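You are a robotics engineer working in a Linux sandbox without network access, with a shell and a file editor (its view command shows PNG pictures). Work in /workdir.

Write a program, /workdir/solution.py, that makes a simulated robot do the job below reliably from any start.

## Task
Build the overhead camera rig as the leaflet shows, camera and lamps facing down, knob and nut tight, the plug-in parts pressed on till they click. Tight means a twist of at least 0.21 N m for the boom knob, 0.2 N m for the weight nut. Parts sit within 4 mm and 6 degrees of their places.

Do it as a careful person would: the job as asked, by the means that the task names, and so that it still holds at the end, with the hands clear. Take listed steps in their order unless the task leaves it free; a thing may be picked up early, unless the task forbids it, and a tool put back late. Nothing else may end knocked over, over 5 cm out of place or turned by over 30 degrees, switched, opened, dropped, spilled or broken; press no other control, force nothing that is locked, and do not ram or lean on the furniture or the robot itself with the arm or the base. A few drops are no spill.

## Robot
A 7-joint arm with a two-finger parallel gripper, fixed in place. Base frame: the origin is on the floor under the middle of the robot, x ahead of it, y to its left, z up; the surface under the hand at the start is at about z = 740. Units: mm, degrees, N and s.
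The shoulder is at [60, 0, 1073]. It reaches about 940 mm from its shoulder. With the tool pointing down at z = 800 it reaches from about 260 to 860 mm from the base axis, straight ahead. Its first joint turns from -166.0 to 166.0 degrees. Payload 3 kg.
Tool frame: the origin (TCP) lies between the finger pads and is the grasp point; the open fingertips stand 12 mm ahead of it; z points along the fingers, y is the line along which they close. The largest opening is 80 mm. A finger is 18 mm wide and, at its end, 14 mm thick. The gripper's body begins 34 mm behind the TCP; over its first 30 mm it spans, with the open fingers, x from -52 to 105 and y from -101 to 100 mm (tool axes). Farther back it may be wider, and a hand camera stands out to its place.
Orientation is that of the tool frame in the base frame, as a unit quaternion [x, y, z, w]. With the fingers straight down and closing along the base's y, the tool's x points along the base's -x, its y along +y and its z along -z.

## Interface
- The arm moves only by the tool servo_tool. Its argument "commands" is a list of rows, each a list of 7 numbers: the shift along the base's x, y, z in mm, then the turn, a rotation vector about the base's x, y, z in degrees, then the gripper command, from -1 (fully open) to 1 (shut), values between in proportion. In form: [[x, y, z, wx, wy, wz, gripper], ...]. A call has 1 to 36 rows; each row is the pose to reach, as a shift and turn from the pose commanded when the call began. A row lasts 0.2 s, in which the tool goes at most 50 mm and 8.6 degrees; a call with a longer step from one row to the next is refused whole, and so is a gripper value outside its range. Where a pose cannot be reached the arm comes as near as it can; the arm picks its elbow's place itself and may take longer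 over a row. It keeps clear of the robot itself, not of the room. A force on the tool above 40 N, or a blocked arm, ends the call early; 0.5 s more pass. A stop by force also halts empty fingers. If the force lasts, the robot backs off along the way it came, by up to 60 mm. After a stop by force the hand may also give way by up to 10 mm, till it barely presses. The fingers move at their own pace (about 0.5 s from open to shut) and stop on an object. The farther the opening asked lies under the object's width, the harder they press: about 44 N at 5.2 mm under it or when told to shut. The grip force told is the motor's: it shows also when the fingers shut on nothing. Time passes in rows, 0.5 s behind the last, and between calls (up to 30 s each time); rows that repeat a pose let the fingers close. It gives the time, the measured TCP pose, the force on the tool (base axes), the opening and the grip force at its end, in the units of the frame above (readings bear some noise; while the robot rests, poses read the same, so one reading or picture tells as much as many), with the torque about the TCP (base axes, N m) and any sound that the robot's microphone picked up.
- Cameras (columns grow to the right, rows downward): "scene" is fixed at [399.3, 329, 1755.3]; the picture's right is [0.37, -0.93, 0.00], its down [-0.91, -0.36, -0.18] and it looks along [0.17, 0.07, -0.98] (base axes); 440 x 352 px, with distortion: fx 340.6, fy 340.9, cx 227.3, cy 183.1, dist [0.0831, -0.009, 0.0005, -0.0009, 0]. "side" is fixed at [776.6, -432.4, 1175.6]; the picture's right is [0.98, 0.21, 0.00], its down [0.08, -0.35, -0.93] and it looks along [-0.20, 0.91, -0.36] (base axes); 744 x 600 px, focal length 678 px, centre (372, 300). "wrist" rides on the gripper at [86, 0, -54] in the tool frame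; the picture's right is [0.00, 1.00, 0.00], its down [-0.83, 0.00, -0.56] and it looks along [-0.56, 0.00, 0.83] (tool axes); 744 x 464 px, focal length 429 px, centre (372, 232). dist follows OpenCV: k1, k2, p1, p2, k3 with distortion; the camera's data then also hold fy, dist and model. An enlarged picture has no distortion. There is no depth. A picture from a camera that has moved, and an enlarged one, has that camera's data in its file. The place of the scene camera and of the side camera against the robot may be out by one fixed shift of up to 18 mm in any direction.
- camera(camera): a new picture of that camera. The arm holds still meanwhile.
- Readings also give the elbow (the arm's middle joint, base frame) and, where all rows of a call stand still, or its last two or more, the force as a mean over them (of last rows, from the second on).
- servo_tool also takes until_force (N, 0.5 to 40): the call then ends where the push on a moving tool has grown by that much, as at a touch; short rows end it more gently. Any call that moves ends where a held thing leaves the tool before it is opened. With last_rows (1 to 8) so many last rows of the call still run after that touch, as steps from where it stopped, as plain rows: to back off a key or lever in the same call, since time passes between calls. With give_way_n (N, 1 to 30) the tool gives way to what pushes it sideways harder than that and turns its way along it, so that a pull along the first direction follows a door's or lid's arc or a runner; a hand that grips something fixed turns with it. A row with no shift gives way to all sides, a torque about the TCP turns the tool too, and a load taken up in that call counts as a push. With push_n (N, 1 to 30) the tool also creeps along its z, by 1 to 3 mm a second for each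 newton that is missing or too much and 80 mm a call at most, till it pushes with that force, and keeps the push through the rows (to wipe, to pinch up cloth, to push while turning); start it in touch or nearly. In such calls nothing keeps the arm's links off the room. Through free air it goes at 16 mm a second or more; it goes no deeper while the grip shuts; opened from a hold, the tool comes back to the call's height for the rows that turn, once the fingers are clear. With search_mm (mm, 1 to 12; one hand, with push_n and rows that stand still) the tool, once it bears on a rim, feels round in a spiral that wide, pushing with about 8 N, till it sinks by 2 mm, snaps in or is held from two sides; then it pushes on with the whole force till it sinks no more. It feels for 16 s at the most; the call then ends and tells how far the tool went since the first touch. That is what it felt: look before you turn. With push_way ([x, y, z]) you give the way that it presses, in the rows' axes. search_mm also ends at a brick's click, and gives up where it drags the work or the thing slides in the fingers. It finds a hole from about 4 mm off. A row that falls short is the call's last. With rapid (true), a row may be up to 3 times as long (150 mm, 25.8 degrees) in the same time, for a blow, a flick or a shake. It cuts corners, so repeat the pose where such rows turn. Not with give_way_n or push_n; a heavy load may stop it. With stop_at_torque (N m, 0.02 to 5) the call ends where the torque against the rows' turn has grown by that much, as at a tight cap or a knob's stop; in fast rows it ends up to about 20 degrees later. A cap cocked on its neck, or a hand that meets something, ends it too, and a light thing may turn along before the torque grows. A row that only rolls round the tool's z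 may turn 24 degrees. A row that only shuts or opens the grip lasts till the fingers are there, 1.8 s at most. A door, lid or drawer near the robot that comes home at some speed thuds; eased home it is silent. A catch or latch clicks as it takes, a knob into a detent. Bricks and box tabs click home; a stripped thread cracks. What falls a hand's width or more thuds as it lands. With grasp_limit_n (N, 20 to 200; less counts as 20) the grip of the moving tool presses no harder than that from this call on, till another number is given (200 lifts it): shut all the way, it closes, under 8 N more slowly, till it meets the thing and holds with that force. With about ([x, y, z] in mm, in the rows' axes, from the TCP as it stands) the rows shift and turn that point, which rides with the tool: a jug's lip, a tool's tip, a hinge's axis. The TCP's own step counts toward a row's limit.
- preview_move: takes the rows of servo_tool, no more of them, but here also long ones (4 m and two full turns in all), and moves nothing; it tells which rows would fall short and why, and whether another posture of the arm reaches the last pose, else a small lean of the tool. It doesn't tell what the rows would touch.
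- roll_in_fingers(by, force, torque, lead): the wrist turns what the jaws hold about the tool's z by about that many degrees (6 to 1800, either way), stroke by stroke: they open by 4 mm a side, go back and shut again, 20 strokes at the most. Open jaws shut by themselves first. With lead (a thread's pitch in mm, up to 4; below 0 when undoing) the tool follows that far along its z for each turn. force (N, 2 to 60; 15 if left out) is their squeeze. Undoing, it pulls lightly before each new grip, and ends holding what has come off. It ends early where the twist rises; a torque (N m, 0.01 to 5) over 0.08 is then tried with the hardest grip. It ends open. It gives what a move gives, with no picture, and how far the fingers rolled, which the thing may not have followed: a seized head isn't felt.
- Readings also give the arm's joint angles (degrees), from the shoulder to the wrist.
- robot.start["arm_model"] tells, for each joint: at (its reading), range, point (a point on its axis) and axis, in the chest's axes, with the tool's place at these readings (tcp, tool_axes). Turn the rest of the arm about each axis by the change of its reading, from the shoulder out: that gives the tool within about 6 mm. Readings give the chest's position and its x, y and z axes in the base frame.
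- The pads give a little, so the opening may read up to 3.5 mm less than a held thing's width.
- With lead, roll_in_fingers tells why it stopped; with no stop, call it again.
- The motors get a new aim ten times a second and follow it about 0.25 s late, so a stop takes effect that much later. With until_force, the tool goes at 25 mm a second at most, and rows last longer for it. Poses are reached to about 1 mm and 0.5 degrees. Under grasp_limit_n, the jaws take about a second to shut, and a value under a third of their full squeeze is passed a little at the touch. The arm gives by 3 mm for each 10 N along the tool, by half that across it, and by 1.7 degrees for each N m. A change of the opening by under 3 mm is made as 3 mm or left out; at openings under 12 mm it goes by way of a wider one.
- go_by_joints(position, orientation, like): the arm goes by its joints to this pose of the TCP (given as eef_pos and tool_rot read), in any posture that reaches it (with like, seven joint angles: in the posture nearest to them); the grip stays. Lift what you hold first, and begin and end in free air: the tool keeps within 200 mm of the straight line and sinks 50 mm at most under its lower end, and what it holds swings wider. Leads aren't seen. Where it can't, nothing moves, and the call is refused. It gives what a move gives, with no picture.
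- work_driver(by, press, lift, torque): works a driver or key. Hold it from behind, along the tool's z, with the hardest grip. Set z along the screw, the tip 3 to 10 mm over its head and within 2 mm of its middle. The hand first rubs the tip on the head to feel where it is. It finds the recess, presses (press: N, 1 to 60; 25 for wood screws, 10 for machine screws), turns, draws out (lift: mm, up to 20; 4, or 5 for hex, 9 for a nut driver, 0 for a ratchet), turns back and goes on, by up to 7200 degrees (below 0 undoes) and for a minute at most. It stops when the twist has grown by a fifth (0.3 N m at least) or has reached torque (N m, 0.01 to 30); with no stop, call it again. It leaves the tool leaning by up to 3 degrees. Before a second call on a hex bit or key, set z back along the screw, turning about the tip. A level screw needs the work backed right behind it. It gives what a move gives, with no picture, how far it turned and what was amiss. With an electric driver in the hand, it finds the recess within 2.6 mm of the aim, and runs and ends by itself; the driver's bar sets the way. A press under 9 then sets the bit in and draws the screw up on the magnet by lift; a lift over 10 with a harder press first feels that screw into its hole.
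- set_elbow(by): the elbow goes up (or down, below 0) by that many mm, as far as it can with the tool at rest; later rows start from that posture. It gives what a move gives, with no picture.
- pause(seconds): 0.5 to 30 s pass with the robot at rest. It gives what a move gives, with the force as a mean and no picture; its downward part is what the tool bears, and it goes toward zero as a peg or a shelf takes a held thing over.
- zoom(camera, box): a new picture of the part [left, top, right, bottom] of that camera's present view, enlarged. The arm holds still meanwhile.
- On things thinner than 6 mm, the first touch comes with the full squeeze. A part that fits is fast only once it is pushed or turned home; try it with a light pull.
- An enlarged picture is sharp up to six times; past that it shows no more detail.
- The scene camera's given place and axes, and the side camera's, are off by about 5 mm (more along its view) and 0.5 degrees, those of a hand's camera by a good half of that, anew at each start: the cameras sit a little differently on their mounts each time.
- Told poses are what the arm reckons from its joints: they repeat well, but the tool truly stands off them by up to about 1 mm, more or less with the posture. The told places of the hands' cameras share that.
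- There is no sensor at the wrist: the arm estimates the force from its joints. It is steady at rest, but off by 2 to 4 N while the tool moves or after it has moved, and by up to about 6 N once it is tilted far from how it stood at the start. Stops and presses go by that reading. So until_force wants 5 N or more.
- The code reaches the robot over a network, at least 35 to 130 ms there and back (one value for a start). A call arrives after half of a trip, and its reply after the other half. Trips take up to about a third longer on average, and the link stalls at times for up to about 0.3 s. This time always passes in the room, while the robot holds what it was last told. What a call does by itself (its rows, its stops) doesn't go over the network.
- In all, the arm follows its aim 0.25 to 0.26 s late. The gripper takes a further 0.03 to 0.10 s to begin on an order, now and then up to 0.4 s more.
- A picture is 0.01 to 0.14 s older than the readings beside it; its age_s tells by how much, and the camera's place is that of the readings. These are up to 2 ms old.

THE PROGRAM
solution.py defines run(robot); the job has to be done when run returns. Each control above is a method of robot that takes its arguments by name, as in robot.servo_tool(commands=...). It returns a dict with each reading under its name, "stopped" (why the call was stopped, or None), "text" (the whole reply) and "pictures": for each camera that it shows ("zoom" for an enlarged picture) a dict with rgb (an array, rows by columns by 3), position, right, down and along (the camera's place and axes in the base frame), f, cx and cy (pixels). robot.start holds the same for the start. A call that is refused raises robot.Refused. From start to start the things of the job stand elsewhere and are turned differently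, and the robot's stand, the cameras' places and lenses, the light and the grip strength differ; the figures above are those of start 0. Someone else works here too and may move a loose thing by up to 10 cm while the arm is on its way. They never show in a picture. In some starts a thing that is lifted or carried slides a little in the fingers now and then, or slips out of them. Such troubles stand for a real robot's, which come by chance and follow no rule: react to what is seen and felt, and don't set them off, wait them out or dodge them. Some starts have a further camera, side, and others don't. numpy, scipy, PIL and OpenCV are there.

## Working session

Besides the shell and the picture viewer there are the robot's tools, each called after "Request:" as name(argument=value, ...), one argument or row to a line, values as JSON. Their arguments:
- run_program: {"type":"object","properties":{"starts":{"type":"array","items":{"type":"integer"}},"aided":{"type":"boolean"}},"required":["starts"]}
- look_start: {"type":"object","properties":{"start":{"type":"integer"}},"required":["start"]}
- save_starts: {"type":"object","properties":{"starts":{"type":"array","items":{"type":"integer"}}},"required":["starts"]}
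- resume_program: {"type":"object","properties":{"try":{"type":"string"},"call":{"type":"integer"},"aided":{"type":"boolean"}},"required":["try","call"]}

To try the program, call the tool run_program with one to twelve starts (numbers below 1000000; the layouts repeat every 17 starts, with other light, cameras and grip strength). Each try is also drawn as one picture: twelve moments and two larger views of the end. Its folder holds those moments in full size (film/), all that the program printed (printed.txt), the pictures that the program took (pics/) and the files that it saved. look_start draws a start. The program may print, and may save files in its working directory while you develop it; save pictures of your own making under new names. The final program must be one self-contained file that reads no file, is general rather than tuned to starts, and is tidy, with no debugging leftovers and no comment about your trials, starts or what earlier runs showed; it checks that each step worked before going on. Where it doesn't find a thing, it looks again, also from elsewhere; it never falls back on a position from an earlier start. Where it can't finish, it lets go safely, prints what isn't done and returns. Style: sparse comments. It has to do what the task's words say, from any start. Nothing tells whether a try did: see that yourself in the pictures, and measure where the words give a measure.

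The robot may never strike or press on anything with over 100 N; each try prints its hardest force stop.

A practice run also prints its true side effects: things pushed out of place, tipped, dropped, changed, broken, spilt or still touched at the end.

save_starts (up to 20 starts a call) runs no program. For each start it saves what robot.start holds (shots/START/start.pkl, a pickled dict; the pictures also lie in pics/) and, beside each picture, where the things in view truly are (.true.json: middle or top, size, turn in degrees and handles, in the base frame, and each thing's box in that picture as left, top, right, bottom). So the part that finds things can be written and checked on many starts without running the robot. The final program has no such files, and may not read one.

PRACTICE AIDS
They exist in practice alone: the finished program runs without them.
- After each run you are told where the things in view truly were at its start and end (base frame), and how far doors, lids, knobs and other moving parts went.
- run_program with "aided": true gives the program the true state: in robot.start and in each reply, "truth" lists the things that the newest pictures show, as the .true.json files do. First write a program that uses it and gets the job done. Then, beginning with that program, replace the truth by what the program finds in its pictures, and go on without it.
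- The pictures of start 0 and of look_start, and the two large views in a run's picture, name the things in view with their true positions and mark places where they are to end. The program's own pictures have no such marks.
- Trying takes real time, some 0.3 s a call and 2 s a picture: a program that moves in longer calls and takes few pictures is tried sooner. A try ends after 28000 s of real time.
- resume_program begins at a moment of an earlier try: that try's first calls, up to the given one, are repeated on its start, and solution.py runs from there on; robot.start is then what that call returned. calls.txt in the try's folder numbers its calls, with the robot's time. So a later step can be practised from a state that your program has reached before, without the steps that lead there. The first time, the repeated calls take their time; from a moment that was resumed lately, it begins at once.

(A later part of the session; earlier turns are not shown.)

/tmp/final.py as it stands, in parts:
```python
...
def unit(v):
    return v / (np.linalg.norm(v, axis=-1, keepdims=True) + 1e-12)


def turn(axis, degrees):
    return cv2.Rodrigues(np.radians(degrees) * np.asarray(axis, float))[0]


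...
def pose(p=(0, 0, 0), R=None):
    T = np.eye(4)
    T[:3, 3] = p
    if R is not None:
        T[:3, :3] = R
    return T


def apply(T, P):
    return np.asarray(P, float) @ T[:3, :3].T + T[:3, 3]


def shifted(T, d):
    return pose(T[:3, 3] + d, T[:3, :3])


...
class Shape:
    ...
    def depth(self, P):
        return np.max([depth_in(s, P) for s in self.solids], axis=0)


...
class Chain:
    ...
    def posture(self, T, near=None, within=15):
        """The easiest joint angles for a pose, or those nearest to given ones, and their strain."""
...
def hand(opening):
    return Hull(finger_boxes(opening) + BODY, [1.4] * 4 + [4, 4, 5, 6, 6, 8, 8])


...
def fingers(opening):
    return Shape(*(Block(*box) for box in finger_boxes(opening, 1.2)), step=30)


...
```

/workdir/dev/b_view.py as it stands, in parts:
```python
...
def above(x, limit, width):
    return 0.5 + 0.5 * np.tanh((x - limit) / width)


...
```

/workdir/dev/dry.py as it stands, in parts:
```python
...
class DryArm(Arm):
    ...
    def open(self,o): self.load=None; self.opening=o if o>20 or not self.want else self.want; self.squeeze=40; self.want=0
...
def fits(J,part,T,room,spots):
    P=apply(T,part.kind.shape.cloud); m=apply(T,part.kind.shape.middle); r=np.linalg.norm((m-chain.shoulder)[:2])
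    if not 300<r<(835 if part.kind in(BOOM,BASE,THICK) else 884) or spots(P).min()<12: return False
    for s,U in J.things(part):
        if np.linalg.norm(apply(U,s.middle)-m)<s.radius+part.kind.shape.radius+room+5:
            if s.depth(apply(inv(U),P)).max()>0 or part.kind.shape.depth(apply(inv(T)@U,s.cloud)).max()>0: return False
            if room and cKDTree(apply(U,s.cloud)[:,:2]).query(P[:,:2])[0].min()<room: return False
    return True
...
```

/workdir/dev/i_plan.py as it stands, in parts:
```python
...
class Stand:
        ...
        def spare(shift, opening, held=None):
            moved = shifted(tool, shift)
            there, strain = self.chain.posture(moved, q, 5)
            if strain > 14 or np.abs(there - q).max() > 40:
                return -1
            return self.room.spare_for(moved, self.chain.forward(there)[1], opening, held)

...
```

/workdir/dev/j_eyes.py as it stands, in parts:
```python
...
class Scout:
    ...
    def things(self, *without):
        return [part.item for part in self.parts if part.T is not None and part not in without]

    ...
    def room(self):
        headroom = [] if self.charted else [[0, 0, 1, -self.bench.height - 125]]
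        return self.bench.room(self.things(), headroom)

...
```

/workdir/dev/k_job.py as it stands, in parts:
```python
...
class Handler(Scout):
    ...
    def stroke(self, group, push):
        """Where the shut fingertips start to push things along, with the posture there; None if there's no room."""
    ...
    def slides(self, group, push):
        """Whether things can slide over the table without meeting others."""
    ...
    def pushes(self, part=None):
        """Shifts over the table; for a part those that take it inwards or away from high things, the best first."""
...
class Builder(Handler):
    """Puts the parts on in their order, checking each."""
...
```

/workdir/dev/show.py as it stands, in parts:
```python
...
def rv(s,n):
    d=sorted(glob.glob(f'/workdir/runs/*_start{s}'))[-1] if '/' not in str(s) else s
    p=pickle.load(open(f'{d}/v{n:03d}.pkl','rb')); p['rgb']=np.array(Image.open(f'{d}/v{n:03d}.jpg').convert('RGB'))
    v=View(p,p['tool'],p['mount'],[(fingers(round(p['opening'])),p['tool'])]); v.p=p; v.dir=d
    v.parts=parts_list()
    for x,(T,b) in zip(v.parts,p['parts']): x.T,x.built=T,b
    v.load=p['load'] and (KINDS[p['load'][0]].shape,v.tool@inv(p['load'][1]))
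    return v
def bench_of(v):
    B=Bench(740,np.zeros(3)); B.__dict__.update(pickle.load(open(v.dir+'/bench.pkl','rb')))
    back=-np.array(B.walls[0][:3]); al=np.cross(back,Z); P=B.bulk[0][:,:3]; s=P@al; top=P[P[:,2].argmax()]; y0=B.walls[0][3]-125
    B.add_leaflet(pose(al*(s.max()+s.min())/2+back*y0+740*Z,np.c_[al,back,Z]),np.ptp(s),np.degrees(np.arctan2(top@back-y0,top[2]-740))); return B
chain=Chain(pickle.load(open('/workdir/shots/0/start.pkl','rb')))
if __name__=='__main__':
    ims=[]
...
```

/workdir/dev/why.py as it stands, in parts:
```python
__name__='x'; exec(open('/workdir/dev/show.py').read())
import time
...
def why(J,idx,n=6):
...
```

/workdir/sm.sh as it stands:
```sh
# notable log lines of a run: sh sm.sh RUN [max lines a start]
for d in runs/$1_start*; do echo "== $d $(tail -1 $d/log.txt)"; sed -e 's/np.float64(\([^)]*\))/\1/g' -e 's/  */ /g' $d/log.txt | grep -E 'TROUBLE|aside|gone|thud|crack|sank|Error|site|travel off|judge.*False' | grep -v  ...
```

```bash
cd /workdir && sed -n 330,610p dev/k_job.py
```

```text
        return 0.4 * lever * (1, 1, 0) / max(lever[2], 200)

    def feel(self, idle):
        """Slide the held part round on a rim in a widening spiral; True once it sinks."""
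        arm, at = self.arm, 0 * Z
        arm.shift(0.4 * ((arm.force - idle)[2] - 8) * Z)
        top, turns = arm.tool[2, 3], 4.5 * np.sqrt(spread(80, 1))
        for piece in (0.7 * turns[:, None] * Rod.spokes(turns)).reshape(-1, 5, 3):
            arm.follow([shifted(arm.tool, p - at) for p in piece])
            at = piece[-1]
            if arm.tool[2, 3] < top - 1.5:
                log("felt", at)  # DEV
                return True
        arm.shift(-at)
        return False

    def insert(self, part, goal, idle):
        """Let the held part into its seat; False if it stays on the rim or meets nothing."""
        arm, within = self.arm, THREAD + 2.5 if part.kind.joint == "screw" else min(0.6 * part.lead, 4)
        for force in (8, 12, 11, 11, 11):
            left = self.press(goal, force, idle)
            if "snap" in arm.sounds or left < within:
                return "snap" in arm.sounds or left > -4 or (arm.force - idle)[2] > 4
            if force > 8 and not self.feel(idle):
                break
        return False

    def threaded(self, seat):
        """Whether the held knob or nut is upright on its stud, and has not just tipped or slid in the fingers."""
        sure = self.gauge([self.look()])
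        T = inv(seat) @ self.arm.tool @ inv(self.arm.load.hold)
        log("threaded", sure, T[:3, 3], round(lean(T[:3, 2]), 1))  # DEV
        return sure and T[2, 3] < THREAD + 2.5 and lean(T[:3, 2]) < 5

    def put_on(self, part, stance):
        """Bring the held part over its seat, let it in and make it fast."""
        arm, joint = self.arm, part.kind.joint
        seat = self.aim(part, stance)
        self.travel(shifted(seat @ arm.load.hold, (part.lead + 6) * Z), stance.q)
        self.gauge([self.look()])
        goal = seat @ arm.load.hold
        arm.reach(shifted(goal, (part.lead + 3) * Z), 4)
        idle, arm.sounds = arm.force, ""
        entered = self.insert(part, goal, idle)
        if entered and joint == "snap":
            self.press(goal, 31, idle, self.slant(part))
            part.fast = "snap" in arm.sounds
        self.ease(idle)
        if entered and joint == "screw":
            entered = self.threaded(seat)
        if not entered:
            arm.line(shifted(arm.tool, (goal[2, 3] + part.lead + 10 - arm.tool[2, 3]) * Z), 2, until_force=12)
            if not arm.stopped:
                raise Trouble(f"the {part.kind.name} does not go in")
            part.stuck = True
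            self.ease(idle)
        part.perched = True
        if entered and joint == "screw" and lean(-arm.tool[:3, 2]) < 5:
            part.T = arm.tool @ inv(arm.load.hold)
            arm.open(stance.opening)
            self.screw_down(part)
        else:
            self.let_go(part, stance)

    def over(self, part, height, opening):
        """Bring the upright hand over a part on the rig; gives its pose with the TCP at a height on the part."""
        room, options = self.bench.room(self.things(part)), []
        for yaw in range(0, 360, 15):
            tool = pose(apply(part.T, height * Z), turn(Z, yaw) @ DOWN)
            q, strain = self.chain.posture(shifted(tool, 35 * Z))
            spare = room.spare_for(tool, self.chain.forward(q)[1], opening) if strain < 12 else -np.inf
            if spare > -2:
                options.append((min(spare, 6) - strain - abs(q[6] - self.arm.q[6]) / 60, tool, q))
        if not options:
            return None
        _, tool, q = max(options, key=lambda o: o[0])
        self.way_out = Z
        self.travel(shifted(tool, 35 * Z), q)
        self.arm.open(opening)
        return tool

    def screw_down(self, part):
        """Turn a knob or nut till it is tight; one that went tight before it was down is first undone."""
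        arm, lowest = self.arm, part.seat[2, 3] + 15.5
        spot = apply(part.T, 15.5 * Z)
        for by in [-720] * part.fast + [1800] + [900] * 4:
            arm.reach(pose(spot, turn(Z, rotvec(arm.tool[:3, :3] @ DOWN)[2]) @ DOWN), 5)
            arm.roll(by, np.sign(by) * PITCH, TWIST * (1 if by > 0 else 1.5))
            log("roll", arm.stopped, arm.tool[:3, 3] - part.seat[:3, 3], arm.sounds, DEV["tail"])  # DEV
            spot[2] = max(min(arm.tool[2, 3], lowest + THREAD), lowest)
            part.fast = by > 0 and "twist" in str(arm.stopped)
            if by > 0 and arm.stopped:
                break
        arm.open(part.kind.grips[0][1] + 10)
        arm.line(shifted(arm.tool, 60 * Z), 10)

    def push_home(self, part, tool):
        """Press on a plug-in part with the shut fingers, harder than any of them needs."""
        arm = self.arm
        self.creep(shifted(tool, 6 * Z))
        idle, arm.sounds = arm.force, ""
        self.press(tool, 33, idle, self.slant(part))
        part.fast = "snap" in arm.sounds or (arm.force - idle)[2] > 33
        self.ease(idle)
        arm.line(shifted(tool, 50 * Z), 10)

    def judge(self, part, views):
        """Find a part at or just above its seat; it counts as built if it is fast and home."""
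        seat, kind, fits = self.seat_in(views, part), part.kind, []
        for up in (0, 4, 8, 14):
            start = shifted(seat, up * Z)
            D, score = fit([(kind.shape, start)], views, (1.5, 1.5, 3, 2, 2, 3), self.rig(part), (2, 1, 0.5))
            fits.append((score - 0.003 * up, D @ start))
        score, T = max(fits, key=lambda f: f[0])
        paint = match(kind, T, uncovered(views, []))
        off, angle = apply(T, kind.shape.middle) - apply(seat, kind.shape.middle), gap(T, seat)[1]
        log("judge", kind.name, round(score, 2), round(paint, 2), off, round(angle, 1), part.fast)  # DEV
        part.T, part.perched = T, score > (0.35 if paint > 0.3 else 0.7) and off[2] > -4
        home = np.linalg.norm(off) < 3.2 and off[2] < (2.5 if kind.joint == "loose" else 1.5) and angle < 5.5
        part.built = part.perched and part.fast and home
        if part.built:
            found = inv(seat) @ T
            part.T = part.seat @ pose(found[:3, 3] * (1, 1, 0), turn(Z, rotvec(found)[2]))

    def inspect(self, part):
        """Look at a part that should be on its seat, from near by and, if that leaves a doubt, from all round."""
        arm, views = self.arm, [self.look()]
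        top = apply(part.seat, part.kind.shape.size[2] * Z)
        views += self.look_from(self.lookouts(views[0], arm.tool, arm.q, top, part), arm.q)
        self.track(views)
        self.judge(part, views)
        if not part.perched or (part.fast and not part.built):
            views += self.circle(top, [(-70, 0), (0, -20), (70, 0)], (180, 240, 300))
            self.confirm_rig(views)
            self.judge(part, views)
        if not part.perched:
            part.lose(top)
            part.fast = part.kind.joint == "loose"

    def search(self, part):
        """A part that is nowhere on the table may have dropped onto its seat."""
        super().search(part)
        if part.missing and part.parent and part.parent.built:
            part.T = part.seat
            self.inspect(part)
            part.missing = part.T is None

    def advance(self, part):
        """One step towards a part being home."""
        joint, off = part.kind.joint, gap(part.T, part.seat)[0] if part.perched else np.inf
        on_thread = joint == "screw" and (off < THREAD + 2.5 or part.stuck)
        if self.arm.load:
            stance = self.stand(part, [part.seat], part.lead).best(self.arm.load)
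            if not stance:
                return self.unload()
            self.put_on(part, stance)
        elif on_thread and self.over(part, 15.5, part.kind.grips[0][1] + 12) is not None:
            self.screw_down(part)
        elif joint == "snap" and off < 3.5 and (tool := self.over(part, part.kind.shape.size[2] + 12, 0)) is not None:
            self.push_home(part, tool)
        elif stance := self.fetch(part):
            self.put_on(part, stance)
        else:
            return None
        return self.inspect(part)

    def regroup(self, part):
        """Get the hand out of whatever it was doing, and see what became of the part."""
        arm, carried = self.arm, self.carried
        if carried and carried.T is None and not arm.load and not carried.missing:
            carried.lose(arm.tool[:3, 3])
            arm.open(min(carried.kind.grips[0][1] + 12, 80))
        if self.room().spare_for(*self.chain.forward(arm.q), arm.opening, arm.load) < 10:
            arm.line(shifted(arm.tool, 40 * self.way_out), 4, until_force=12)
        if part is carried and part.parent and part.parent.built and not arm.load:
            if part.perched or (part.T is None and np.linalg.norm((part.last - part.seat[:3, 3])[:2]) < 50):
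                part.T = part.seat if part.T is None else part.T
                self.inspect(part)

    def persist(self, part, step, done):
        """Repeat a step till it is done, looking for lost parts and recovering from mishaps on the way."""
        searches = misses = 0
        for _ in range(24):
            if done():
                return
            lost, load = [p for p in self.parts if p.T is None and (p is part or not p.missing)], self.arm.load
            self.whim = 2 * max(misses - 1, 0)
            try:
                if load and (load.astray or self.carried is not part or misses % 3 == 0 or step != self.advance):
                    self.unload()
                elif lost and not load:
                    searches += part.missing
                    self.search(lost[0])
                else:
                    step(part)
            except Trouble as trouble:
                log("TROUBLE", trouble, self.arm.tool[:3, 3].round(), self.arm.opening, self.arm.squeeze)  # DEV
                misses += 4 if isinstance(trouble, NoPlan) else 1
                if misses > 9:
                    raise
                with contextlib.suppress(Trouble):
                    self.regroup(part)
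            if searches > 0 and part.missing:
                raise Trouble(f"the {part.kind.name} is not to be seen")
        raise Trouble(f"the {part.kind.name} does not get to its place")

    def choose_site(self, stay=False):
        """Choose where the rig will stand and point, and note the parts that it would put out of reach."""
        best = (np.inf, [], None)
        for S in BASE.alike():
            site = self.base.T @ S
            best = min(best, (*effort(self.chain, self.bench, self.parts, site, best[0]), site), key=lambda b: b[0])
        stay = stay or best[0] <= 16
        for site in () if stay else roomy_sites(self.bench, self.chain.shoulder, self.things(self.base)):
            work, blocked = effort(self.chain, self.bench, self.parts, site, best[0] - 4)
            best = min(best, (work + 4, blocked, site), key=lambda b: b[0])
        log("site", round(best[0], 1), best[2][:3, 3], best[2][:3, 0], gap(best[2], self.base.T)[0], [p.kind.name for p in best[1]])  # DEV
        self.site = best[2]
        for part in self.parts:
            part.blocked = part in best[1]

    def place_base(self, base):
        if gap(base.T, self.site)[0] < 15:
            base.T, base.built = nearest_alike(BASE, base.T, self.site), True
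            return

        def plan():
            return transfer(self.stand(base, [base.T]), self.stand(base, [self.site]))

        if not (self.move(base, plan()) or self.make_room(base, plan)):
            self.choose_site(stay=True)

    def clear_away(self, part):
        part.blocked = self.loosen(part) and part.blocked

    def review(self):
        """Look the whole rig over for parts that have been knocked off."""
        views = self.circle(apply(self.parts[3].T, (70, 0, 20)), [(-70, 0), (0, -20), (70, 0)], (260, 320, 380))
        self.track(views)
        for part in self.parts[:8:-1] if views else ():
            if not any(p.parent is part and (p.built or p.perched) for p in self.parts):
                self.judge(part, views)
                if not part.built:
                    self.inspect(part)

    def work(self):
        self.survey()
        self.choose_site()
        self.persist(self.base, self.place_base, lambda: self.base.built)
        for part in self.parts:
            with contextlib.suppress(Trouble):
                self.persist(part, self.clear_away, lambda: not part.blocked)
        for _ in range(2):
            for part in self.parts[1:]:
                self.persist(part, self.advance, lambda: part.built)
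            self.review()
            if all(part.built for part in self.parts):
                break

    def retire(self):
        """Put down what is held and lift the hand clear."""
        with contextlib.suppress(Trouble):
            if self.arm.load:
                self.unload()
        with contextlib.suppress(Trouble):
            if self.arm.load:
                self.lay_down()
            self.overlook(NEAR_ROW[:1], self.bench.centre)


def run(robot):
    builder = Builder(robot)
    try:
        builder.work()
    except Exception as trouble:
        print(f"Stopped: {trouble}.")
    builder.retire()
    undone = [part.kind.name for part in builder.parts if not part.built]
    print("Not done: " + ", ".join(undone) if undone else "The rig is built.")
```

```bash
cd /workdir && python3 dev/ins.py 039; sh sm.sh 039 | head -60
```

```text
thick pole {'direct': 11}
thin pole {'direct': 10, 'felt': 1}
boom {'direct': 11}
boom knob {'direct': 11}
counterweight {'direct': 33}
weight nut {'direct': 11}
camera {'direct': 11}
battery {'direct': 11}
lamp {'direct': 22}
microphone {'direct': 11}
windshield {'direct': 9, 'second': 2}
== runs/039_start125 1349|163 END cpu 76
57|9 site 8.8 [ 638. -175. 740.5] [ 1. 0. -0.] 0.0 []
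553|61 TROUBLE the arm does not reach its aim [686. 68. 785.] 54.2 0.0
669|81 aside weight nut [ 416.8 -406.3 740.3] 1 [2.6, 2.5]
== runs/039_start128 1553|169 END cpu 111
59|8 site 15.4 [ 458. -516.8 740. ] [-1. -0.3 0. ] 639.7609064867889 []
59|8 aside thin pole [538. -56.8 740. ] 1 [0.0, 0.0]
134|13 aside base [ 458. -516.8 740. ] 1 [1.0, 0.6]
837|89 aside weight nut [658. 3.2 740. ] 1 [2.6, 2.5]
== runs/039_start141 1481|174 END cpu 85
59|8 site 5.7 [764.8 -22.8 740.6] [ 0.3 -0.9 -0. ] 0.0 []
180|20 TROUBLE the arm does not reach its aim [704. 118. 824.] 38.0 0.0
729|85 TROUBLE the weight nut slipped out of the fingers [640. 106. 892.] 0.0 24.7
1373|156 TROUBLE the windshield slipped out of the fingers [ 679. -470. 801.] 16.1 0.1
== runs/039_start145 1455|169 END cpu 149
52|8 site 14.8 [ 451.5 -516.1 740.9] [-1. -0.3 0. ] 643.1510290744595 []
52|8 aside thin pole [531.5 -56.1 740.9] 1 [0.0, 0.0]
127|13 aside base [ 451.5 -516.1 740.9] 1 [1.1, 0.6]
774|89 aside weight nut [651.5 3.9 740.9] 1 [2.7, 2.5]
== runs/039_start150 166|18 END cpu 54
55|9 site 7.4 [ 575.5 -209.9 740.7] [ 1. -0.2 0. ] 0.0 []
111|11 TROUBLE the fingers missed the thick pole [841. 111. 758.] 41.5 0.1
116|12 TROUBLE the thick pole is not where it was [808. 139. 800.] 41.5 0.0
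139|17 TROUBLE the hand can't get at the thick pole [851. 24. 947.] 41.5 0.2
139|17 TROUBLE the hand can't get at the thick pole [851. 24. 947.] 41.5 0.2
== runs/039_start155 1468|173 END cpu 92
62|9 site 8.1 [ 638.1 -125.2 740.4] [-1. 0. 0.] 0.0 []
214|29 travel off [1.5 0.4] [ -23.2 55.4 3.5 70.7 12.7 60.2 -118.1] [ -23.4 55.2 3.7 71.1 12.7 59.8 
1196|134 aside microphone [ 383.4 -489.8 750.2] 0 [3.4, 0.4]
1266|143 TROUBLE the microphone slipped out of the fingers [ 415. -470. 794.] 0.0 34.0
== runs/039_start175 1353|160 END cpu 87
56|8 site 5.7 [763.8 -24.2 739.7] [ 0.3 -0.9 -0. ] 0.0 []
279|39 gone battery 0.25784524199589975 5.052455564496822e-06
== runs/039_start182 1538|173 END cpu 87
57|9 site 11.0 [545.4 401.9 740.3] [ 0.7 0.7 -0. ] 0.0 []
57|9 aside thick pole [320.9 481.7 753.6] 0 [2.1, 2.1]
331|44 aside boom knob [309.2 496. 740.1] 1 [5.1, 4.8]
1207|124 TROUBLE the lamp slipped out of the fingers [377. 611. 789.] 0.0 0.0
== runs/039_start188 1500|176 END cpu 141
60|8 site 14.5 [723.9 -52.7 740.3] [-0.3 1. 0. ] 577.8202345211727 ['microphone']
60|8 aside base [723.9 -52.7 740.3] 1 [0.3, 0.0]
140|13 aside microphone [623.3 233.5 750.1] 0 [1.7, 1.7]
145|14 TROUBLE the microphone is not where it was [659. 71. 814.] 34.8 0.0
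179|20 aside microphone [623.3 233.5 750.1] 0 [1.7, 0.2]
409|55 aside boom knob [423.9 347.3 740.3] 1 [2.5, 2.2]
1323|146 travel off [1.5 0.3] [12.8 32.8 -1.9 88.6 -7.7 45.4 31.8] [12.6 33.2 -1.6 88.1 -7.9 45.8 32
== runs/039_start191 1767|174 END cpu 92
59|9 site 11.9 [ 626.6 -126.7 740.3] [-1. 0. 0.] 0.0 ['boom knob', 'windshield']
59|9 aside boom knob [ 432.5 -407. 740.2] 1 [0.4, 0.4]
128|14 aside windshield [ 352.5 -507. 740.2] 1 [8.2, 2.8]
1104|101 judge weight nut 0.2 0.0 [-1.4 0.3 14. ] 0.8 False
1122|104 judge weight nut 0.85 0.84 [-0. -0. 0.6] 0.2 False
== runs/039_start194 1543|170 END cpu 125
58|9 site 18.6 [587.5 286.4 740.8] [-0.6 -0.8 -0. ] 0.0 ['boom', 'boom knob']
155|14 aside boom [683.8 -90.1 740.7] 1 [1.5, 1.5]
233|19 aside boom knob [402.8 406.3 740.7] 1 [8.5, 4.8]
== runs/039_start201 1614|177 END cpu 97
59|9 site 10.6 [ 576.7 -209.5 740.6] [-1. 0.2 -0. ] 0.0 ['windshield']
59|9 aside windshield [ 381. -497.2 740.4] 1 [8.6, 2.8]
797|85 aside weight nut [661. -17.2 740.4] 1 [1.8, 1.6]
```

```bash
cd /workdir && cat dev/env.py dev/z_dev.py; cat dev/h_map.py; cat > /tmp/w150.py <<'EOF'
exec(open('/workdir/dev/show.py').read().split("if __name__")[0])
log=lambda *a:None
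import time
def job(s,n):
    v=rv(s,n); J=Builder.__new__(Builder); J.bench=bench_of(v); J.parts=v.parts; J.base=v.parts[0]; J.chain=chain; J.charted=True; J.site=J.base.T; J.whim=0
    print(v.p['flags'][:3])
    class A: pass
    J.arm=A(); J.arm.q=v.p['q']; J.arm.tool=v.tool; J.arm.mount=v.mount; J.arm.opening=v.p['opening']; J.arm.load=None
    return J
src=open('/workdir/dev/why.py').read(); exec(src[src.index('def why'):])
J=job(150,18)
why(J,1,14)
p=J.parts[1]
print(p.T)
P=J.pushes(p); print(P)
for push in P[:20]:
    print(push, J.slides([p],push), J.stroke([p],push) is not None)
EOF
python3 /tmp/w150.py
```

```text
import os,sys
os.environ['OMP_NUM_THREADS']='1'
import glob
for f in sorted(glob.glob('/workdir/dev/[a-k]_*.py')): exec(open(f).read())
exec(open('/workdir/dev/dbg.py').read())
cv2.setNumThreads(1)
log=print; DEV={}
def lv(name):
    p=pickle.load(open(name+'.pkl','rb')); p['rgb']=np.array(Image.open(name+'.png').convert('RGB'))
    v=View(p,p['tool'],p['mount'],[(fingers(round(p['opening'])),p['tool'])]); v.p=p; return v


import pickle, time, traceback
from PIL import Image
np.set_printoptions(precision=1, suppress=True, linewidth=200)
LOG = open("log.txt", "w")
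DEV = dict(n=0, t=0, job=None, truth={})
def log(*a): print(f"{DEV['t']:.0f}|{DEV['n']}", *a, file=LOG, flush=True)
_note, _look, _init, _run = Arm.note, Scout.look, Scout.__init__, run
def note(self, reply):
    _note(self, reply); DEV["t"] = reply["time"]; DEV["tail"] = reply.get("fingers rolled"); DEV["text"] = " ".join(str(reply.get("text", ""))[:330].split())
    if reply.get("heard") or self.stopped and "as much as was asked" not in self.stopped: log("  reply", str(self.stopped)[:120], reply.get("heard"), self.force, [f.name for f in traceback.extract_stack()[-8:-2]])
def look(self):
    v = _look(self); DEV["n"] += 1; name = f"v{DEV['n']:03d}"
    Image.fromarray(v.rgb).save(name + ".jpg", quality=97)
    L = self.arm.load
    pickle.dump(dict(f=v.f, cx=v.centre[0] + .5, cy=v.centre[1] + .5, tool=v.tool, mount=v.mount, opening=self.arm.opening, q=self.arm.q,
        load=L and (L.kind.name, L.hold), parts=[(p.T, p.built) for p in self.parts], table=self.bench.height, flags=[(p.perched, p.fast, 0) for p in self.parts]), open(name + ".pkl", "wb"))
    return v
def init(self, robot): _init(self, robot); DEV["job"] = self
Arm.note, Scout.look, Scout.__init__ = note, look, init
def run(robot):
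    try: _run(robot)
    except Exception: log(traceback.format_exc()); print("CRASH", traceback.format_exc()[-300:])
    pickle.dump({k: v for k, v in vars(DEV["job"].bench).items() if k != "boards"}, open("bench.pkl", "wb"))
    log("END cpu", round(time.process_time()))


def landmarks(views):
    """Points in the room that are recognised in two of the views."""
    sift, seen, points = cv2.SIFT_create(contrastThreshold=0.02), [], [np.zeros((0, 3))]
    for view in views:
        keys, looks = sift.detectAndCompute(view.rgb[..., 1].copy(), 1 - view.cover(view.blinds, 4))
        if len(keys) > 2:
            rays = np.c_[(np.array([key.pt for key in keys]) - view.centre) / view.f, np.ones(len(keys))]
            seen.append((view.eye, unit(rays @ view.camera[:3, :3].T), looks))
    for (eye, rays, looks), (eye2, rays2, looks2) in itertools.combinations(seen, 2):
        pairs = cv2.BFMatcher().knnMatch(looks, looks2, 2)
        pairs = np.array([(m.queryIdx, m.trainIdx) for m, n in pairs if m.distance < 0.8 * n.distance], int)
        a, b = rays[pairs.reshape(-1, 2)[:, 0]], rays2[pairs.reshape(-1, 2)[:, 1]]
        n = np.cross(a, b)
        wide = np.linalg.norm(n, axis=1) + 1e-9
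        far = np.sum(np.cross(eye2 - eye, b) * n, axis=1) / wide ** 2
        good = (np.abs(n @ (eye2 - eye)) < 3 * wide) & (wide > 0.12) & (far > 150) & (far < 900)
        points.append((eye + far[:, None] * a)[good])
    return np.vstack(points)


def find_leaflet(views, table):
    """The pose of the leaflet's foot (x along it, y to its back), its width and its slant."""
    P, rng, best = landmarks(views), np.random.default_rng(0), []
    P = P[(P[:, 2] > table + 15) & (P[:, 2] < table + 330)]
    for a, b, c in P[rng.integers(len(P), size=(600, 3))] if len(P) > 30 else ():
        normal = unit(np.cross(b - a, c - a))
        on = P[np.abs((P - a) @ normal) < 5]
        if 0.1 < abs(normal[2]) < 0.5 and len(on) > len(best):
            best = on
    if len(best) < 30:
        return None
    middle = np.median(best, axis=0)
    best = best[np.linalg.norm(best - middle, axis=1) < 280]
    normal = np.linalg.svd(best - best.mean(axis=0), full_matrices=False)[2][2]
    back = unit(-normal * np.sign(normal[2]) * (1, 1, 0))
    along, slant = np.cross(back, Z), np.arcsin(abs(normal[2]))
    up = np.cos(slant) * Z + np.sin(slant) * back
    foot = best.mean(axis=0) - up * (best[:, 2].mean() - table) / up[2]
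    strip = foot - 400 * along + 8 * up, 2 * along, 4 * up, (400, 6)
    layers = uncovered(views, [])
    wood = sum(view.flatten(view.paints[-1] * free, *strip) for view, free in layers).sum(axis=0)
    wood /= 1 + sum(view.flatten(free, *strip) for view, free in layers).sum(axis=0)
    spots = (best - foot) @ along
    ends = []
    for side, end in zip((-1, 1), np.percentile(spots, (1, 99))):
        beyond = np.arange(end, end + 90 * side, 2 * side).clip(-398, 398)
        ends.append(beyond[np.argmax(np.r_[wood[(beyond[:-1] / 2 + 200).astype(int)] > 0.5, True])])
    return pose(foot + np.mean(ends) * along, np.c_[along, back, Z]), ends[1] - ends[0], np.degrees(slant)


class Bench:
    """The table top, what is bare of it, and the fixed things on it."""

    CELL, SIZE = 5.0, 320

    def __init__(self, height, centre):
        self.height, self.centre, self.boards, self.walls, self.bulk = height, centre, [], [], []
        self.corner = np.r_[centre[:2] - self.CELL * self.SIZE / 2, 0]
        self.bare = self.clutter = np.zeros((self.SIZE,) * 2, bool)

    def add_leaflet(self, foot, width, slant):
        board = Shape(Block(width, (0, 6), (0, 305)), step=8), foot @ pose(R=turn(X, -slant))
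        stand = Shape(Block(width, (10, 95), (0, 20)), step=8), foot
        back = foot[:3, 1]
        self.boards, self.walls = [board, stand], [[*-back, back @ foot[:3, 3] + 125]]
        self.bulk = [np.c_[apply(T, shape.cloud), np.full(len(shape.cloud), 4)] for shape, T in self.boards]

    def chart(self, views, things):
        """Mark where the views show bare wood, and where something else that is not one of the things."""
        plane = self.corner + self.height * Z, self.CELL * X, self.CELL * Y, (self.SIZE,) * 2
        layers = uncovered(views, [*things, *self.boards])
        seen = np.array([view.flatten(cv2.erode(free, np.ones((5, 5))), *plane) > 0.99 for view, free in layers])
        wood = np.array([view.flatten(view.paints[-1], *plane) > 0.3 for view in views]) & seen
        self.bare = wood.sum(axis=0) > 0.6 * seen.sum(axis=0)
        clutter = (seen.any(axis=0) & ~wood.any(axis=0)).astype(np.uint8)
        self.clutter = cv2.morphologyEx(clutter, cv2.MORPH_OPEN, np.ones((4, 4))) > 0
        for thing in things:
            self.claim(*thing)

    def cell(self, P):
        index = np.round((P - self.corner) / self.CELL).astype(int).clip(0, self.SIZE - 1)
        return index[..., 1], index[..., 0]

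    def cells(self, mask):
        return self.corner + self.CELL * np.argwhere(mask)[:, ::-1] @ np.eye(2, 3) + self.height * Z

    def claim(self, shape, T):
        """The table round a known part is no clutter."""
        tree = cKDTree(apply(T, shape.cloud)[:, :2])
        far = tree.query(self.cells(np.ones_like(self.bare))[:, :2], distance_upper_bound=40)[0]
        self.clutter = self.clutter & (far.reshape(self.bare.shape) > 30)
        self.bare = self.bare | (far.reshape(self.bare.shape) < 12)

    def room(self, things, planes=()):
        rim = self.clutter & (cv2.erode(self.clutter.astype(np.uint8), np.ones((3, 3))) == 0)
        rim[::3, ::3] = self.clutter[::3, ::3]
        P = self.cells(rim)
        clutter = [np.c_[P + height * Z, np.zeros(len(P))] for height in (12, 32)]
        return Room(things, self.bulk + clutter, [[0, 0, 1, -self.height], *self.walls, *planes])

    def spots(self):
        """A grid of places on the bare table, and a function that tells how far the table is bare round a place."""
        bare = cv2.morphologyEx(self.bare.astype(np.uint8), cv2.MORPH_CLOSE, np.ones((4, 4))) & ~self.clutter
        far = cv2.distanceTransform(bare.astype(np.uint8), cv2.DIST_L2, 5) * self.CELL
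        lattice = np.zeros_like(self.bare)
        lattice[::4, ::4] = True
        return self.cells(lattice & (far > 30)), lambda P: far[self.cell(P)]


def calibrated(mount, base, views, table, doubt):
    """The camera's pose on the hand that brings the sightings of the base together."""
    rows, misses = [np.diag(1 / np.array([2, 2, 2, 0.25, 0.25, 0.25, 20, 20, doubt]))], [np.zeros(9)]
    misses[0][8] = (table - base[2, 3]) / doubt
    middle = apply(base, 20 * Z)
    for view in views:
        D, score = fit([(BASE.shape, base)], [view], (5, 5, 5, 0.01, 0.01, 2), sigmas=(4, 2, 1, 0.6))
        if score > 0.4 and view.sees(apply(base, BASE.shape.corners)).mean() > 0.9:
            R, ray = view.tool[:3, :3], middle - view.eye
            weight = (np.eye(3) - 0.6 * np.outer(unit(ray), unit(ray))) * 600 / np.linalg.norm(ray)
            rows.append(weight @ np.c_[-R, np.radians(np.cross(ray, R.T).T), np.eye(3)])
            misses.append(weight @ (apply(D, middle) - middle))
    x = np.linalg.lstsq(np.vstack(rows), np.concatenate(misses), rcond=None)[0]
    log("calibration", len(rows), x, (np.vstack(rows) @ x - np.concatenate(misses))[9:].std())  # DEV
    return nudged(mount, x[:6], mount[:3, 3])
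[(False, True, 0), (False, False, 0), (False, False, 0)]
thick pole [951.  58. 754.] r 893.0 12688 0
[[  0.   -0.8  -0.6 951.4]
 [  0.   -0.6   0.8  58.4]
 [ -1.   -0.    0.  754.4]
 [  0.    0.    0.    1. ]]
[[-140.     0.6    0. ]
 [ -89.2   12.3    0. ]
 [-120.9   70.5    0. ]
 [ -71.    55.3    0. ]
 [-121.5  -69.5    0. ]
 [ -40.6   19.5    0. ]
 [ -25.4   37.2    0. ]
 [ -83.4  -33.9    0. ]
 [ -44.9   -3.4    0. ]
 [ -69.5  121.5    0. ]
 [ -33.9   83.4    0. ]
 [  -3.4   44.9    0. ]
 [ -37.2  -25.4    0. ]]
[-140.     0.6    0. ] True False
[-89.2  12.3   0. ] True False
[-120.9   70.5    0. ] True False
[-71.   55.3   0. ] True False
[-121.5  -69.5    0. ] True False
[-40.6  19.5   0. ] True False
[-25.4  37.2   0. ] True False
[-83.4 -33.9   0. ] False False
[-44.9  -3.4   0. ] True False
[-69.5 121.5   0. ] True False
[-33.9  83.4   0. ] True False
[-3.4 44.9  0. ] True False
[-37.2 -25.4   0. ] False False
```

```bash
cd /workdir && cat >> /tmp/w150.py <<'EOF'
def stroke(self, group, push, offs):
    foot, way = group[0], unit(push)
    own, side = apply(foot.T, foot.kind.shape.cloud[::2]), np.cross(Z, way)
    before, after, span = self.room(), self.bench.room(self.things(*group)), np.ptp(own @ side)
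    leans = itertools.product((0, 15, -15, 23, -23, 35, -35, 45, -45), (0, 20, -20, 40, -40))
    leans = sorted(leans, key=lambda pair: np.hypot(*pair))[:-8]
    rows=[]
    for offset, (tilt, roll), flip in itertools.product(offs, leans, (1, -1)):
        R = turn(side, tilt) @ turn(way, roll) @ np.c_[flip * way, -flip * side, -Z]
        tool = pose(apply(foot.T, foot.kind.core) + offset*span * side - 12 * R[:, 2], R)
        tool[2, 3] += own[:, 2].min() + 2 - hand(0).above(tool[2])
        s0=self.chain.posture(tool)[1]
        if s0 > 30: continue
        while hand(0).spare(apply(inv(tool), own)) < 3:
            tool = shifted(tool, -3 * way)
        (q,s1), back = self.chain.posture(tool), -60 * R[:, 2]
        stops = [(before, s * back) for s in (0, 0.5, 1)] + [(after, s * push) for s in (0.3, 0.6, 1.1)]
        if q is None: rows.append((99,offset,tilt,roll,flip,round(s0,1),'noq',tool[:3,3])); continue
        d=fingers(0).depth(apply(inv(shifted(tool, 15 * way)), own)).max()
        rows.append((round(s1,1),offset,tilt,roll,flip,round(s0,1),round(d,1),tool[:3,3],q,[bool(self.fits(room, shifted(tool, dd), q)) for room, dd in (*stops, (after, push + back))]))
    return sorted(rows,key=lambda r:r[0])
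for push in P[:9]:
    rows=stroke(J,[p],push,(0,.22,-.22,.42,-.42)); print(push,len(rows))
    for r in rows[:4]: print('   ',*r)
print(chain.low,chain.high)
EOF
python3 /tmp/w150.py | tail -50
```

```text
[-69.5 121.5   0. ] True False
[-33.9  83.4   0. ] True False
[-3.4 44.9  0. ] True False
[-37.2 -25.4   0. ] False False
[-140.     0.6    0. ] 68
    0.2 0 45 0 1 0.2 -8.8 [915.   91.9 796.3] [10.8 70.9 -8.7 65.2 -7.9 -0.2 19.5] [True, True, True, False, False, False, False]
    0.2 0.22 45 0 1 0.2 -10.6 [914.9  71.4 796.3] [ 8.9 70.3 -7.2 66.2 -5.  -1.1 14.5] [True, True, True, False, False, False, False]
    0.2 0.42 45 0 1 0.2 -18.0 [914.8  52.8 796.3] [ 6.5 69.9 -5.4 66.9 -5.  -1.6 12. ] [False, False, True, False, False, False, False]
    0.3 -0.22 45 0 1 0.3 -8.8 [915.1 112.4 796.3] [ 12.5  71.5  -9.8  63.8 -11.2   0.8  24.5] [True, True, True, False, False, False, False]
[-89.2  12.3   0. ] 75
    0.3 0.22 45 0 1 0.3 -9.7 [912.5  74.4 796.3] [ 14.3  70.4 -16.4  66.4 -14.5   1.3  37. ] [False, False, True, False, False, False, True]
    0.3 0.42 45 0 1 0.3 -14.9 [910.1  57.4 796.3] [ 12.9  69.6 -15.7  68.1 -13.5  -0.1  34.5] [False, False, False, False, False, False, False]
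    0.4 0 45 0 1 0.4 -8.8 [915.1  93.  796.3] [ 14.8  71.3 -16.1  63.9 -19.1   3.2  42. ] [True, False, True, False, False, False, True]
    0.4 0.42 35 -20 1 0.4 -15.2 [911.6  53.1 783.8] [ -3.   70.6  11.8  62.   26.8  13.1 -25.5] [False, True, True, False, False, False, False]
[-120.9   70.5    0. ] 79
    0.1 0.42 35 -20 1 0.1 -5.1 [904.1  71.5 783.8] [ 6.8 68.8 -3.  68.1 -1.5  3.6 32. ] [False, True, True, False, False, False, False]
    0.5 0 45 -20 1 0.5 -11.6 [914.5  92.3 801.3] [ 14.4  71.3 -15.6  66.1 -14.1  -3.7  52. ] [False, False, False, False, False, True, False]
    0.5 0.22 45 -20 1 0.5 -13.3 [908.4  81.8 801.3] [ 14.5  69.9 -15.5  69.5  -9.4  -5.7  47. ] [False, False, True, False, False, True, False]
    0.6 -0.22 45 -20 1 0.6 -10.2 [920.6 102.8 801.3] [ 14.2  72.9 -15.2  62.4 -16.5  -1.6  54.5] [True, False, True, False, False, True, False]
[-71.   55.3   0. ] 77
    0.5 0.42 15 -40 1 0.5 -13.3 [905.4  72.5 790.8] [-5.3 69.4 16.3 63.  35.6 17.2 -3. ] [False, True, True, True, False, True, True]
    0.5 0.42 23 -40 1 0.5 -12.3 [904.4  73.2 791.9] [-7.  69.6 20.9 66.6 32.4  6.7 -8. ] [False, True, True, False, False, True, True]
    0.6 0.22 15 -40 1 0.6 -7.9 [910.9  79.5 790.8] [-4.5 70.8 16.2 60.5 33.3 17.8 -0.5] [False, True, True, True, False, True, True]
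    0.6 0.22 15 -40 -1 0.6 -7.9 [910.9  79.5 790.8] [  -6.4   71.3   19.1   61.    28.2   16.9 -178. ] [False, False, False, False, False, False, True]
[-121.5  -69.5    0. ] 76
    0.5 0 45 20 1 0.5 -8.5 [914.5  91.4 801.3] [ 9.6 70.8 -6.6 66.6 -5.5 -5.5 -5.5] [False, False, True, False, False, False, False]
    0.5 0.22 45 20 1 0.5 -11.5 [926.1  71.2 801.3] [  6.4  73.   -3.7  62.1  -3.9  -3.3 -10.5] [False, False, True, False, False, False, False]
    0.5 -0.22 45 0 1 0.5 -9.4 [904.5 107.9 796.3] [ -4.3  69.6  20.3  65.6  31.1   7.8 -63. ] [False, False, True, False, False, False, False]
    0.5 -0.42 35 20 1 0.1 -2.3 [911.9 141.3 783.8] [ 13.6  73.   -8.2  59.  -15.1  10.2   4.5] [True, True, True, False, False, False, False]
[-40.6  19.5   0. ] 77
    0.1 0.42 35 -20 1 0.1 -6.6 [904.5  67.4 783.8] [ 2.8 68.8  2.6 68.1  0.2  3.6 22. ] [False, True, True, False, False, False, True]
    0.5 0 45 -20 1 0.5 -12.1 [914.5  91.6 801.3] [10.7 70.9 -8.4 66.6 -5.5 -5.3 34.5] [False, False, True, False, False, False, True]
    0.5 0.22 45 -20 1 0.5 -13.5 [908.6  79.3 801.3] [ 9.8 69.3 -7.2 69.8 -1.8 -7.  29.5] [False, False, False, False, False, False, True]
    0.5 -0.22 45 -20 1 0.5 -10.0 [920.4 103.9 801.3] [11.2 72.5 -9.  63.  -9.7 -3.3 39.5] [True, False, True, False, False, False, True]
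[-25.4  37.2   0. ] 78
    0.2 0.22 15 -40 1 0.2 -3.4 [909.4  85.1 790.8] [-1.4 70.  12.4 66.2 12.1  3.7 37. ] [False, False, True, False, False, False, True]
    0.2 0.22 15 -40 -1 0.2 -3.4 [909.4  85.1 790.8] [  -1.4   70.    12.4   66.2   12.1    3.7 -143. ] [False, False, True, False, False, False, True]
    0.2 0.22 23 -40 1 0.2 -3.6 [908.7  86.1 791.9] [ 2.5 69.9  5.5 67.9  2.4 -2.7 47. ] [False, False, False, False, False, False, False]
    0.2 0.22 23 -40 -1 0.2 -3.6 [908.7  86.1 791.9] [   2.5   69.9    5.5   67.9    2.4   -2.7 -133. ] [False, False, False, False, False, False, False]
[-83.4 -33.9   0. ] 71
    0.3 -0.42 45 0 1 0.3 -8.2 [898.9 129.7 796.3] [ -1.8  69.2  17.9  69.3  14.1  -0.  -38. ] [False, False, True, False, False, False, False]
    0.4 -0.22 45 0 1 0.4 -8.2 [906.9 110.1 796.3] [ -2.7  70.2  17.9  66.7  18.2   2.  -43. ] [False, False, True, False, False, False, True]
    0.5 0 45 0 1 0.5 -8.2 [915.6  88.6 796.3] [ -2.   71.2  15.7  62.9  26.8   5.2 -50.5] [False, False, True, False, False, False, True]
    0.5 0 45 20 1 0.5 -10.1 [914.5  92.6 801.3] [ 15.6  71.5 -18.1  65.6 -18.4  -2.6  22. ] [False, False, False, False, False, False, False]
[-44.9  -3.4   0. ] 66
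    0.2 0 45 0 1 0.2 -8.3 [915.   91.2 796.3] [ 7.7 70.7 -2.7 65.4 -1.  -1.   4.5] [False, False, True, False, False, False, True]
    0.2 0.22 45 0 1 0.2 -10.7 [916.6  70.  796.3] [ 4.7 70.6 -0.4 65.6 -1.5 -1.2  2. ] [False, False, True, False, False, False, True]
    0.2 -0.22 45 0 1 0.2 -8.3 [913.4 112.5 796.3] [10.  70.9 -4.5 65.  -3.5 -0.7  9.5] [False, False, True, False, False, False, True]
    0.2 0.42 45 0 1 0.2 -17.3 [918.1  50.6 796.3] [ 2.7 70.6  1.3 65.6  1.3 -1.2 -3. ] [False, True, True, False, False, False, True]
[-164.  -99. -164.    6. -164.  -33. -209.] [164.  99. 164. 174. 164. 179. 119.]
```

```bash
cd /workdir && sed -i 's/for r in rows\[:4\]: print/for r in [r for r in rows if r[6]!="noq" and r[6]>0][:6]: print/' /tmp/w150.py && cat >> /tmp/w150.py <<'EOF'
print(J.bench.walls, J.bench.boards[0][1])
EOF
python3 /tmp/w150.py | tail -62 | cut -c1-200
```

```text
[[  0.   -0.8  -0.6 951.4]
 [  0.   -0.6   0.8  58.4]
 [ -1.   -0.    0.  754.4]
 [  0.    0.    0.    1. ]]
[[-140.     0.6    0. ]
 [ -89.2   12.3    0. ]
 [-120.9   70.5    0. ]
 [ -71.    55.3    0. ]
 [-121.5  -69.5    0. ]
 [ -40.6   19.5    0. ]
 [ -25.4   37.2    0. ]
 [ -83.4  -33.9    0. ]
 [ -44.9   -3.4    0. ]
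 [ -69.5  121.5    0. ]
 [ -33.9   83.4    0. ]
 [  -3.4   44.9    0. ]
 [ -37.2  -25.4    0. ]]
[-140.     0.6    0. ] True False
[-89.2  12.3   0. ] True False
[-120.9   70.5    0. ] True False
[-71.   55.3   0. ] True False
[-121.5  -69.5    0. ] True False
[-40.6  19.5   0. ] True False
[-25.4  37.2   0. ] True False
[-83.4 -33.9   0. ] False False
[-44.9  -3.4   0. ] True False
[-69.5 121.5   0. ] True False
[-33.9  83.4   0. ] True False
[-3.4 44.9  0. ] True False
[-37.2 -25.4   0. ] False False
[-140.     0.6    0. ] 68
    4.8 -0.42 35 -20 1 1.2 1.9 [929.2 126.8 783.8] [  0.7  79.5  14.8  45.9  16.2  21.5 -20.5] [False, False, False, False, False, False, False]
    8.2 -0.42 35 0 1 1.1 4.1 [931.8 130.9 778. ] [11.9 81.6 -7.1 41.5 -1.5 22.7 14.5] [True, True, True, True, False, False, False]
[-89.2  12.3   0. ] 75
    4.9 -0.42 35 -20 1 1.2 2.0 [933.3 122.6 783.8] [ 2.6 79.9 11.3 45.7 12.2 18.  -8. ] [False, False, True, False, False, False, False]
    27.6 -0.42 35 0 1 2.6 2.8 [936.4 126.3 778. ] [ 13.8  88.  -15.1  29.9   1.5  29.8  24.5] [False, True, True, True, True, False, False]
[-120.9   70.5    0. ] 79
[-71.   55.3   0. ] 77
[-121.5  -69.5    0. ] 76
    1.5 -0.22 35 20 1 0.2 1.2 [925.1 124.4 783.8] [ 11.8  76.1  -7.3  53.1 -11.5  12.6  -0.5] [True, True, True, False, False, False, False]
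    2.9 -0.42 35 0 1 0.2 4.1 [918.8 140.5 778. ] [  4.2  77.3   9.1  48.6  14.7  23.  -38. ] [True, True, True, False, False, False, False]
    6.2 -0.42 35 20 -1 0.4 3.1 [925.  148.8 762.9] [  13.4   81.9   -8.3   45.2  -11.7   15.1 -178. ] [True, True, True, False, False, False, False]
    7.5 -0.42 45 20 -1 1.4 1.5 [928.9 151.  764.5] [  14.1   84.5  -11.1   45.8   -8.1    2.6 -175.5] [True, False, False, False, False, False, False]
    9.3 0 35 20 1 0.4 0.7 [941.9 107.1 783.8] [11.  82.8 -9.1 41.  -2.8 17.8 -8. ] [False, False, True, False, False, False, False]
    14.2 -0.22 35 0 1 0.4 5.0 [932.  123.6 778. ] [  1.9  83.9  13.3  36.6   7.3  28.8 -35.5] [False, False, False, False, False, False, False]
[-40.6  19.5   0. ] 77
[-25.4  37.2   0. ] 78
[-83.4 -33.9   0. ] 71
    3.2 -0.42 35 0 1 0.2 4.7 [922.6 139.3 778. ] [  4.6  78.    8.5  48.2   5.7  20.5 -23. ] [True, True, True, True, False, False, False]
    3.4 -0.22 35 20 1 0.4 1.5 [929.4 123.7 783.8] [ 14.3  78.5 -12.4  48.3 -13.9  17.6  12. ] [True, True, True, True, True, False, False]
    9.7 -0.42 45 20 -1 1.4 2.4 [931.2 147.2 764.5] [  17.6   85.7  -20.1   43.7  -12.2    6.8 -158. ] [True, True, True, False, False, False, False]
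    15.1 -0.42 35 20 -1 0.6 2.7 [929.8 146.7 762.9] [  16.    86.1  -15.1   37.4   -9.8   21.6 -168. ] [False, True, True, True, False, False, False]
    16.7 0 35 20 1 0.5 0.7 [943.7 104.5 783.8] [ 13.1  85.6 -15.4  35.7  -4.2  22.7   4.5] [False, True, True, False, True, False, False]
    17.6 -0.22 35 0 1 0.3 4.5 [936.1 122.  778. ] [  3.4  85.3  10.8  34.7   2.6  27.1 -23. ] [False, False, False, False, False, False, False]
[-44.9  -3.4   0. ] 66
    4.8 -0.42 35 -20 1 1.2 1.5 [926.2 128.7 783.8] [  0.5  79.2  15.   45.6  20.5  24.4 -28. ] [False, False, False, False, False, False, True]
    7.6 -0.42 35 0 1 0.7 3.7 [931.5 133.2 778. ] [10.6 81.3 -4.  42.1 -0.  21.8  7. ] [True, True, True, True, True, False, True]
[-164.  -99. -164.    6. -164.  -33. -209.] [164.  99. 164. 174. 164. 179. 119.]
[[np.float64(-0.9975441658405787), np.float64(-0.0700402541063289), np.float64(0.0), np.float64(1002.34500832018)]] [[   0.1    0.9    0.4  894.3]
 [  -1.     0.1    0.  -210.5]
 [   0.    -0.4    0.9  740. ]
 [   0.     0.     0.     1. ]]
```

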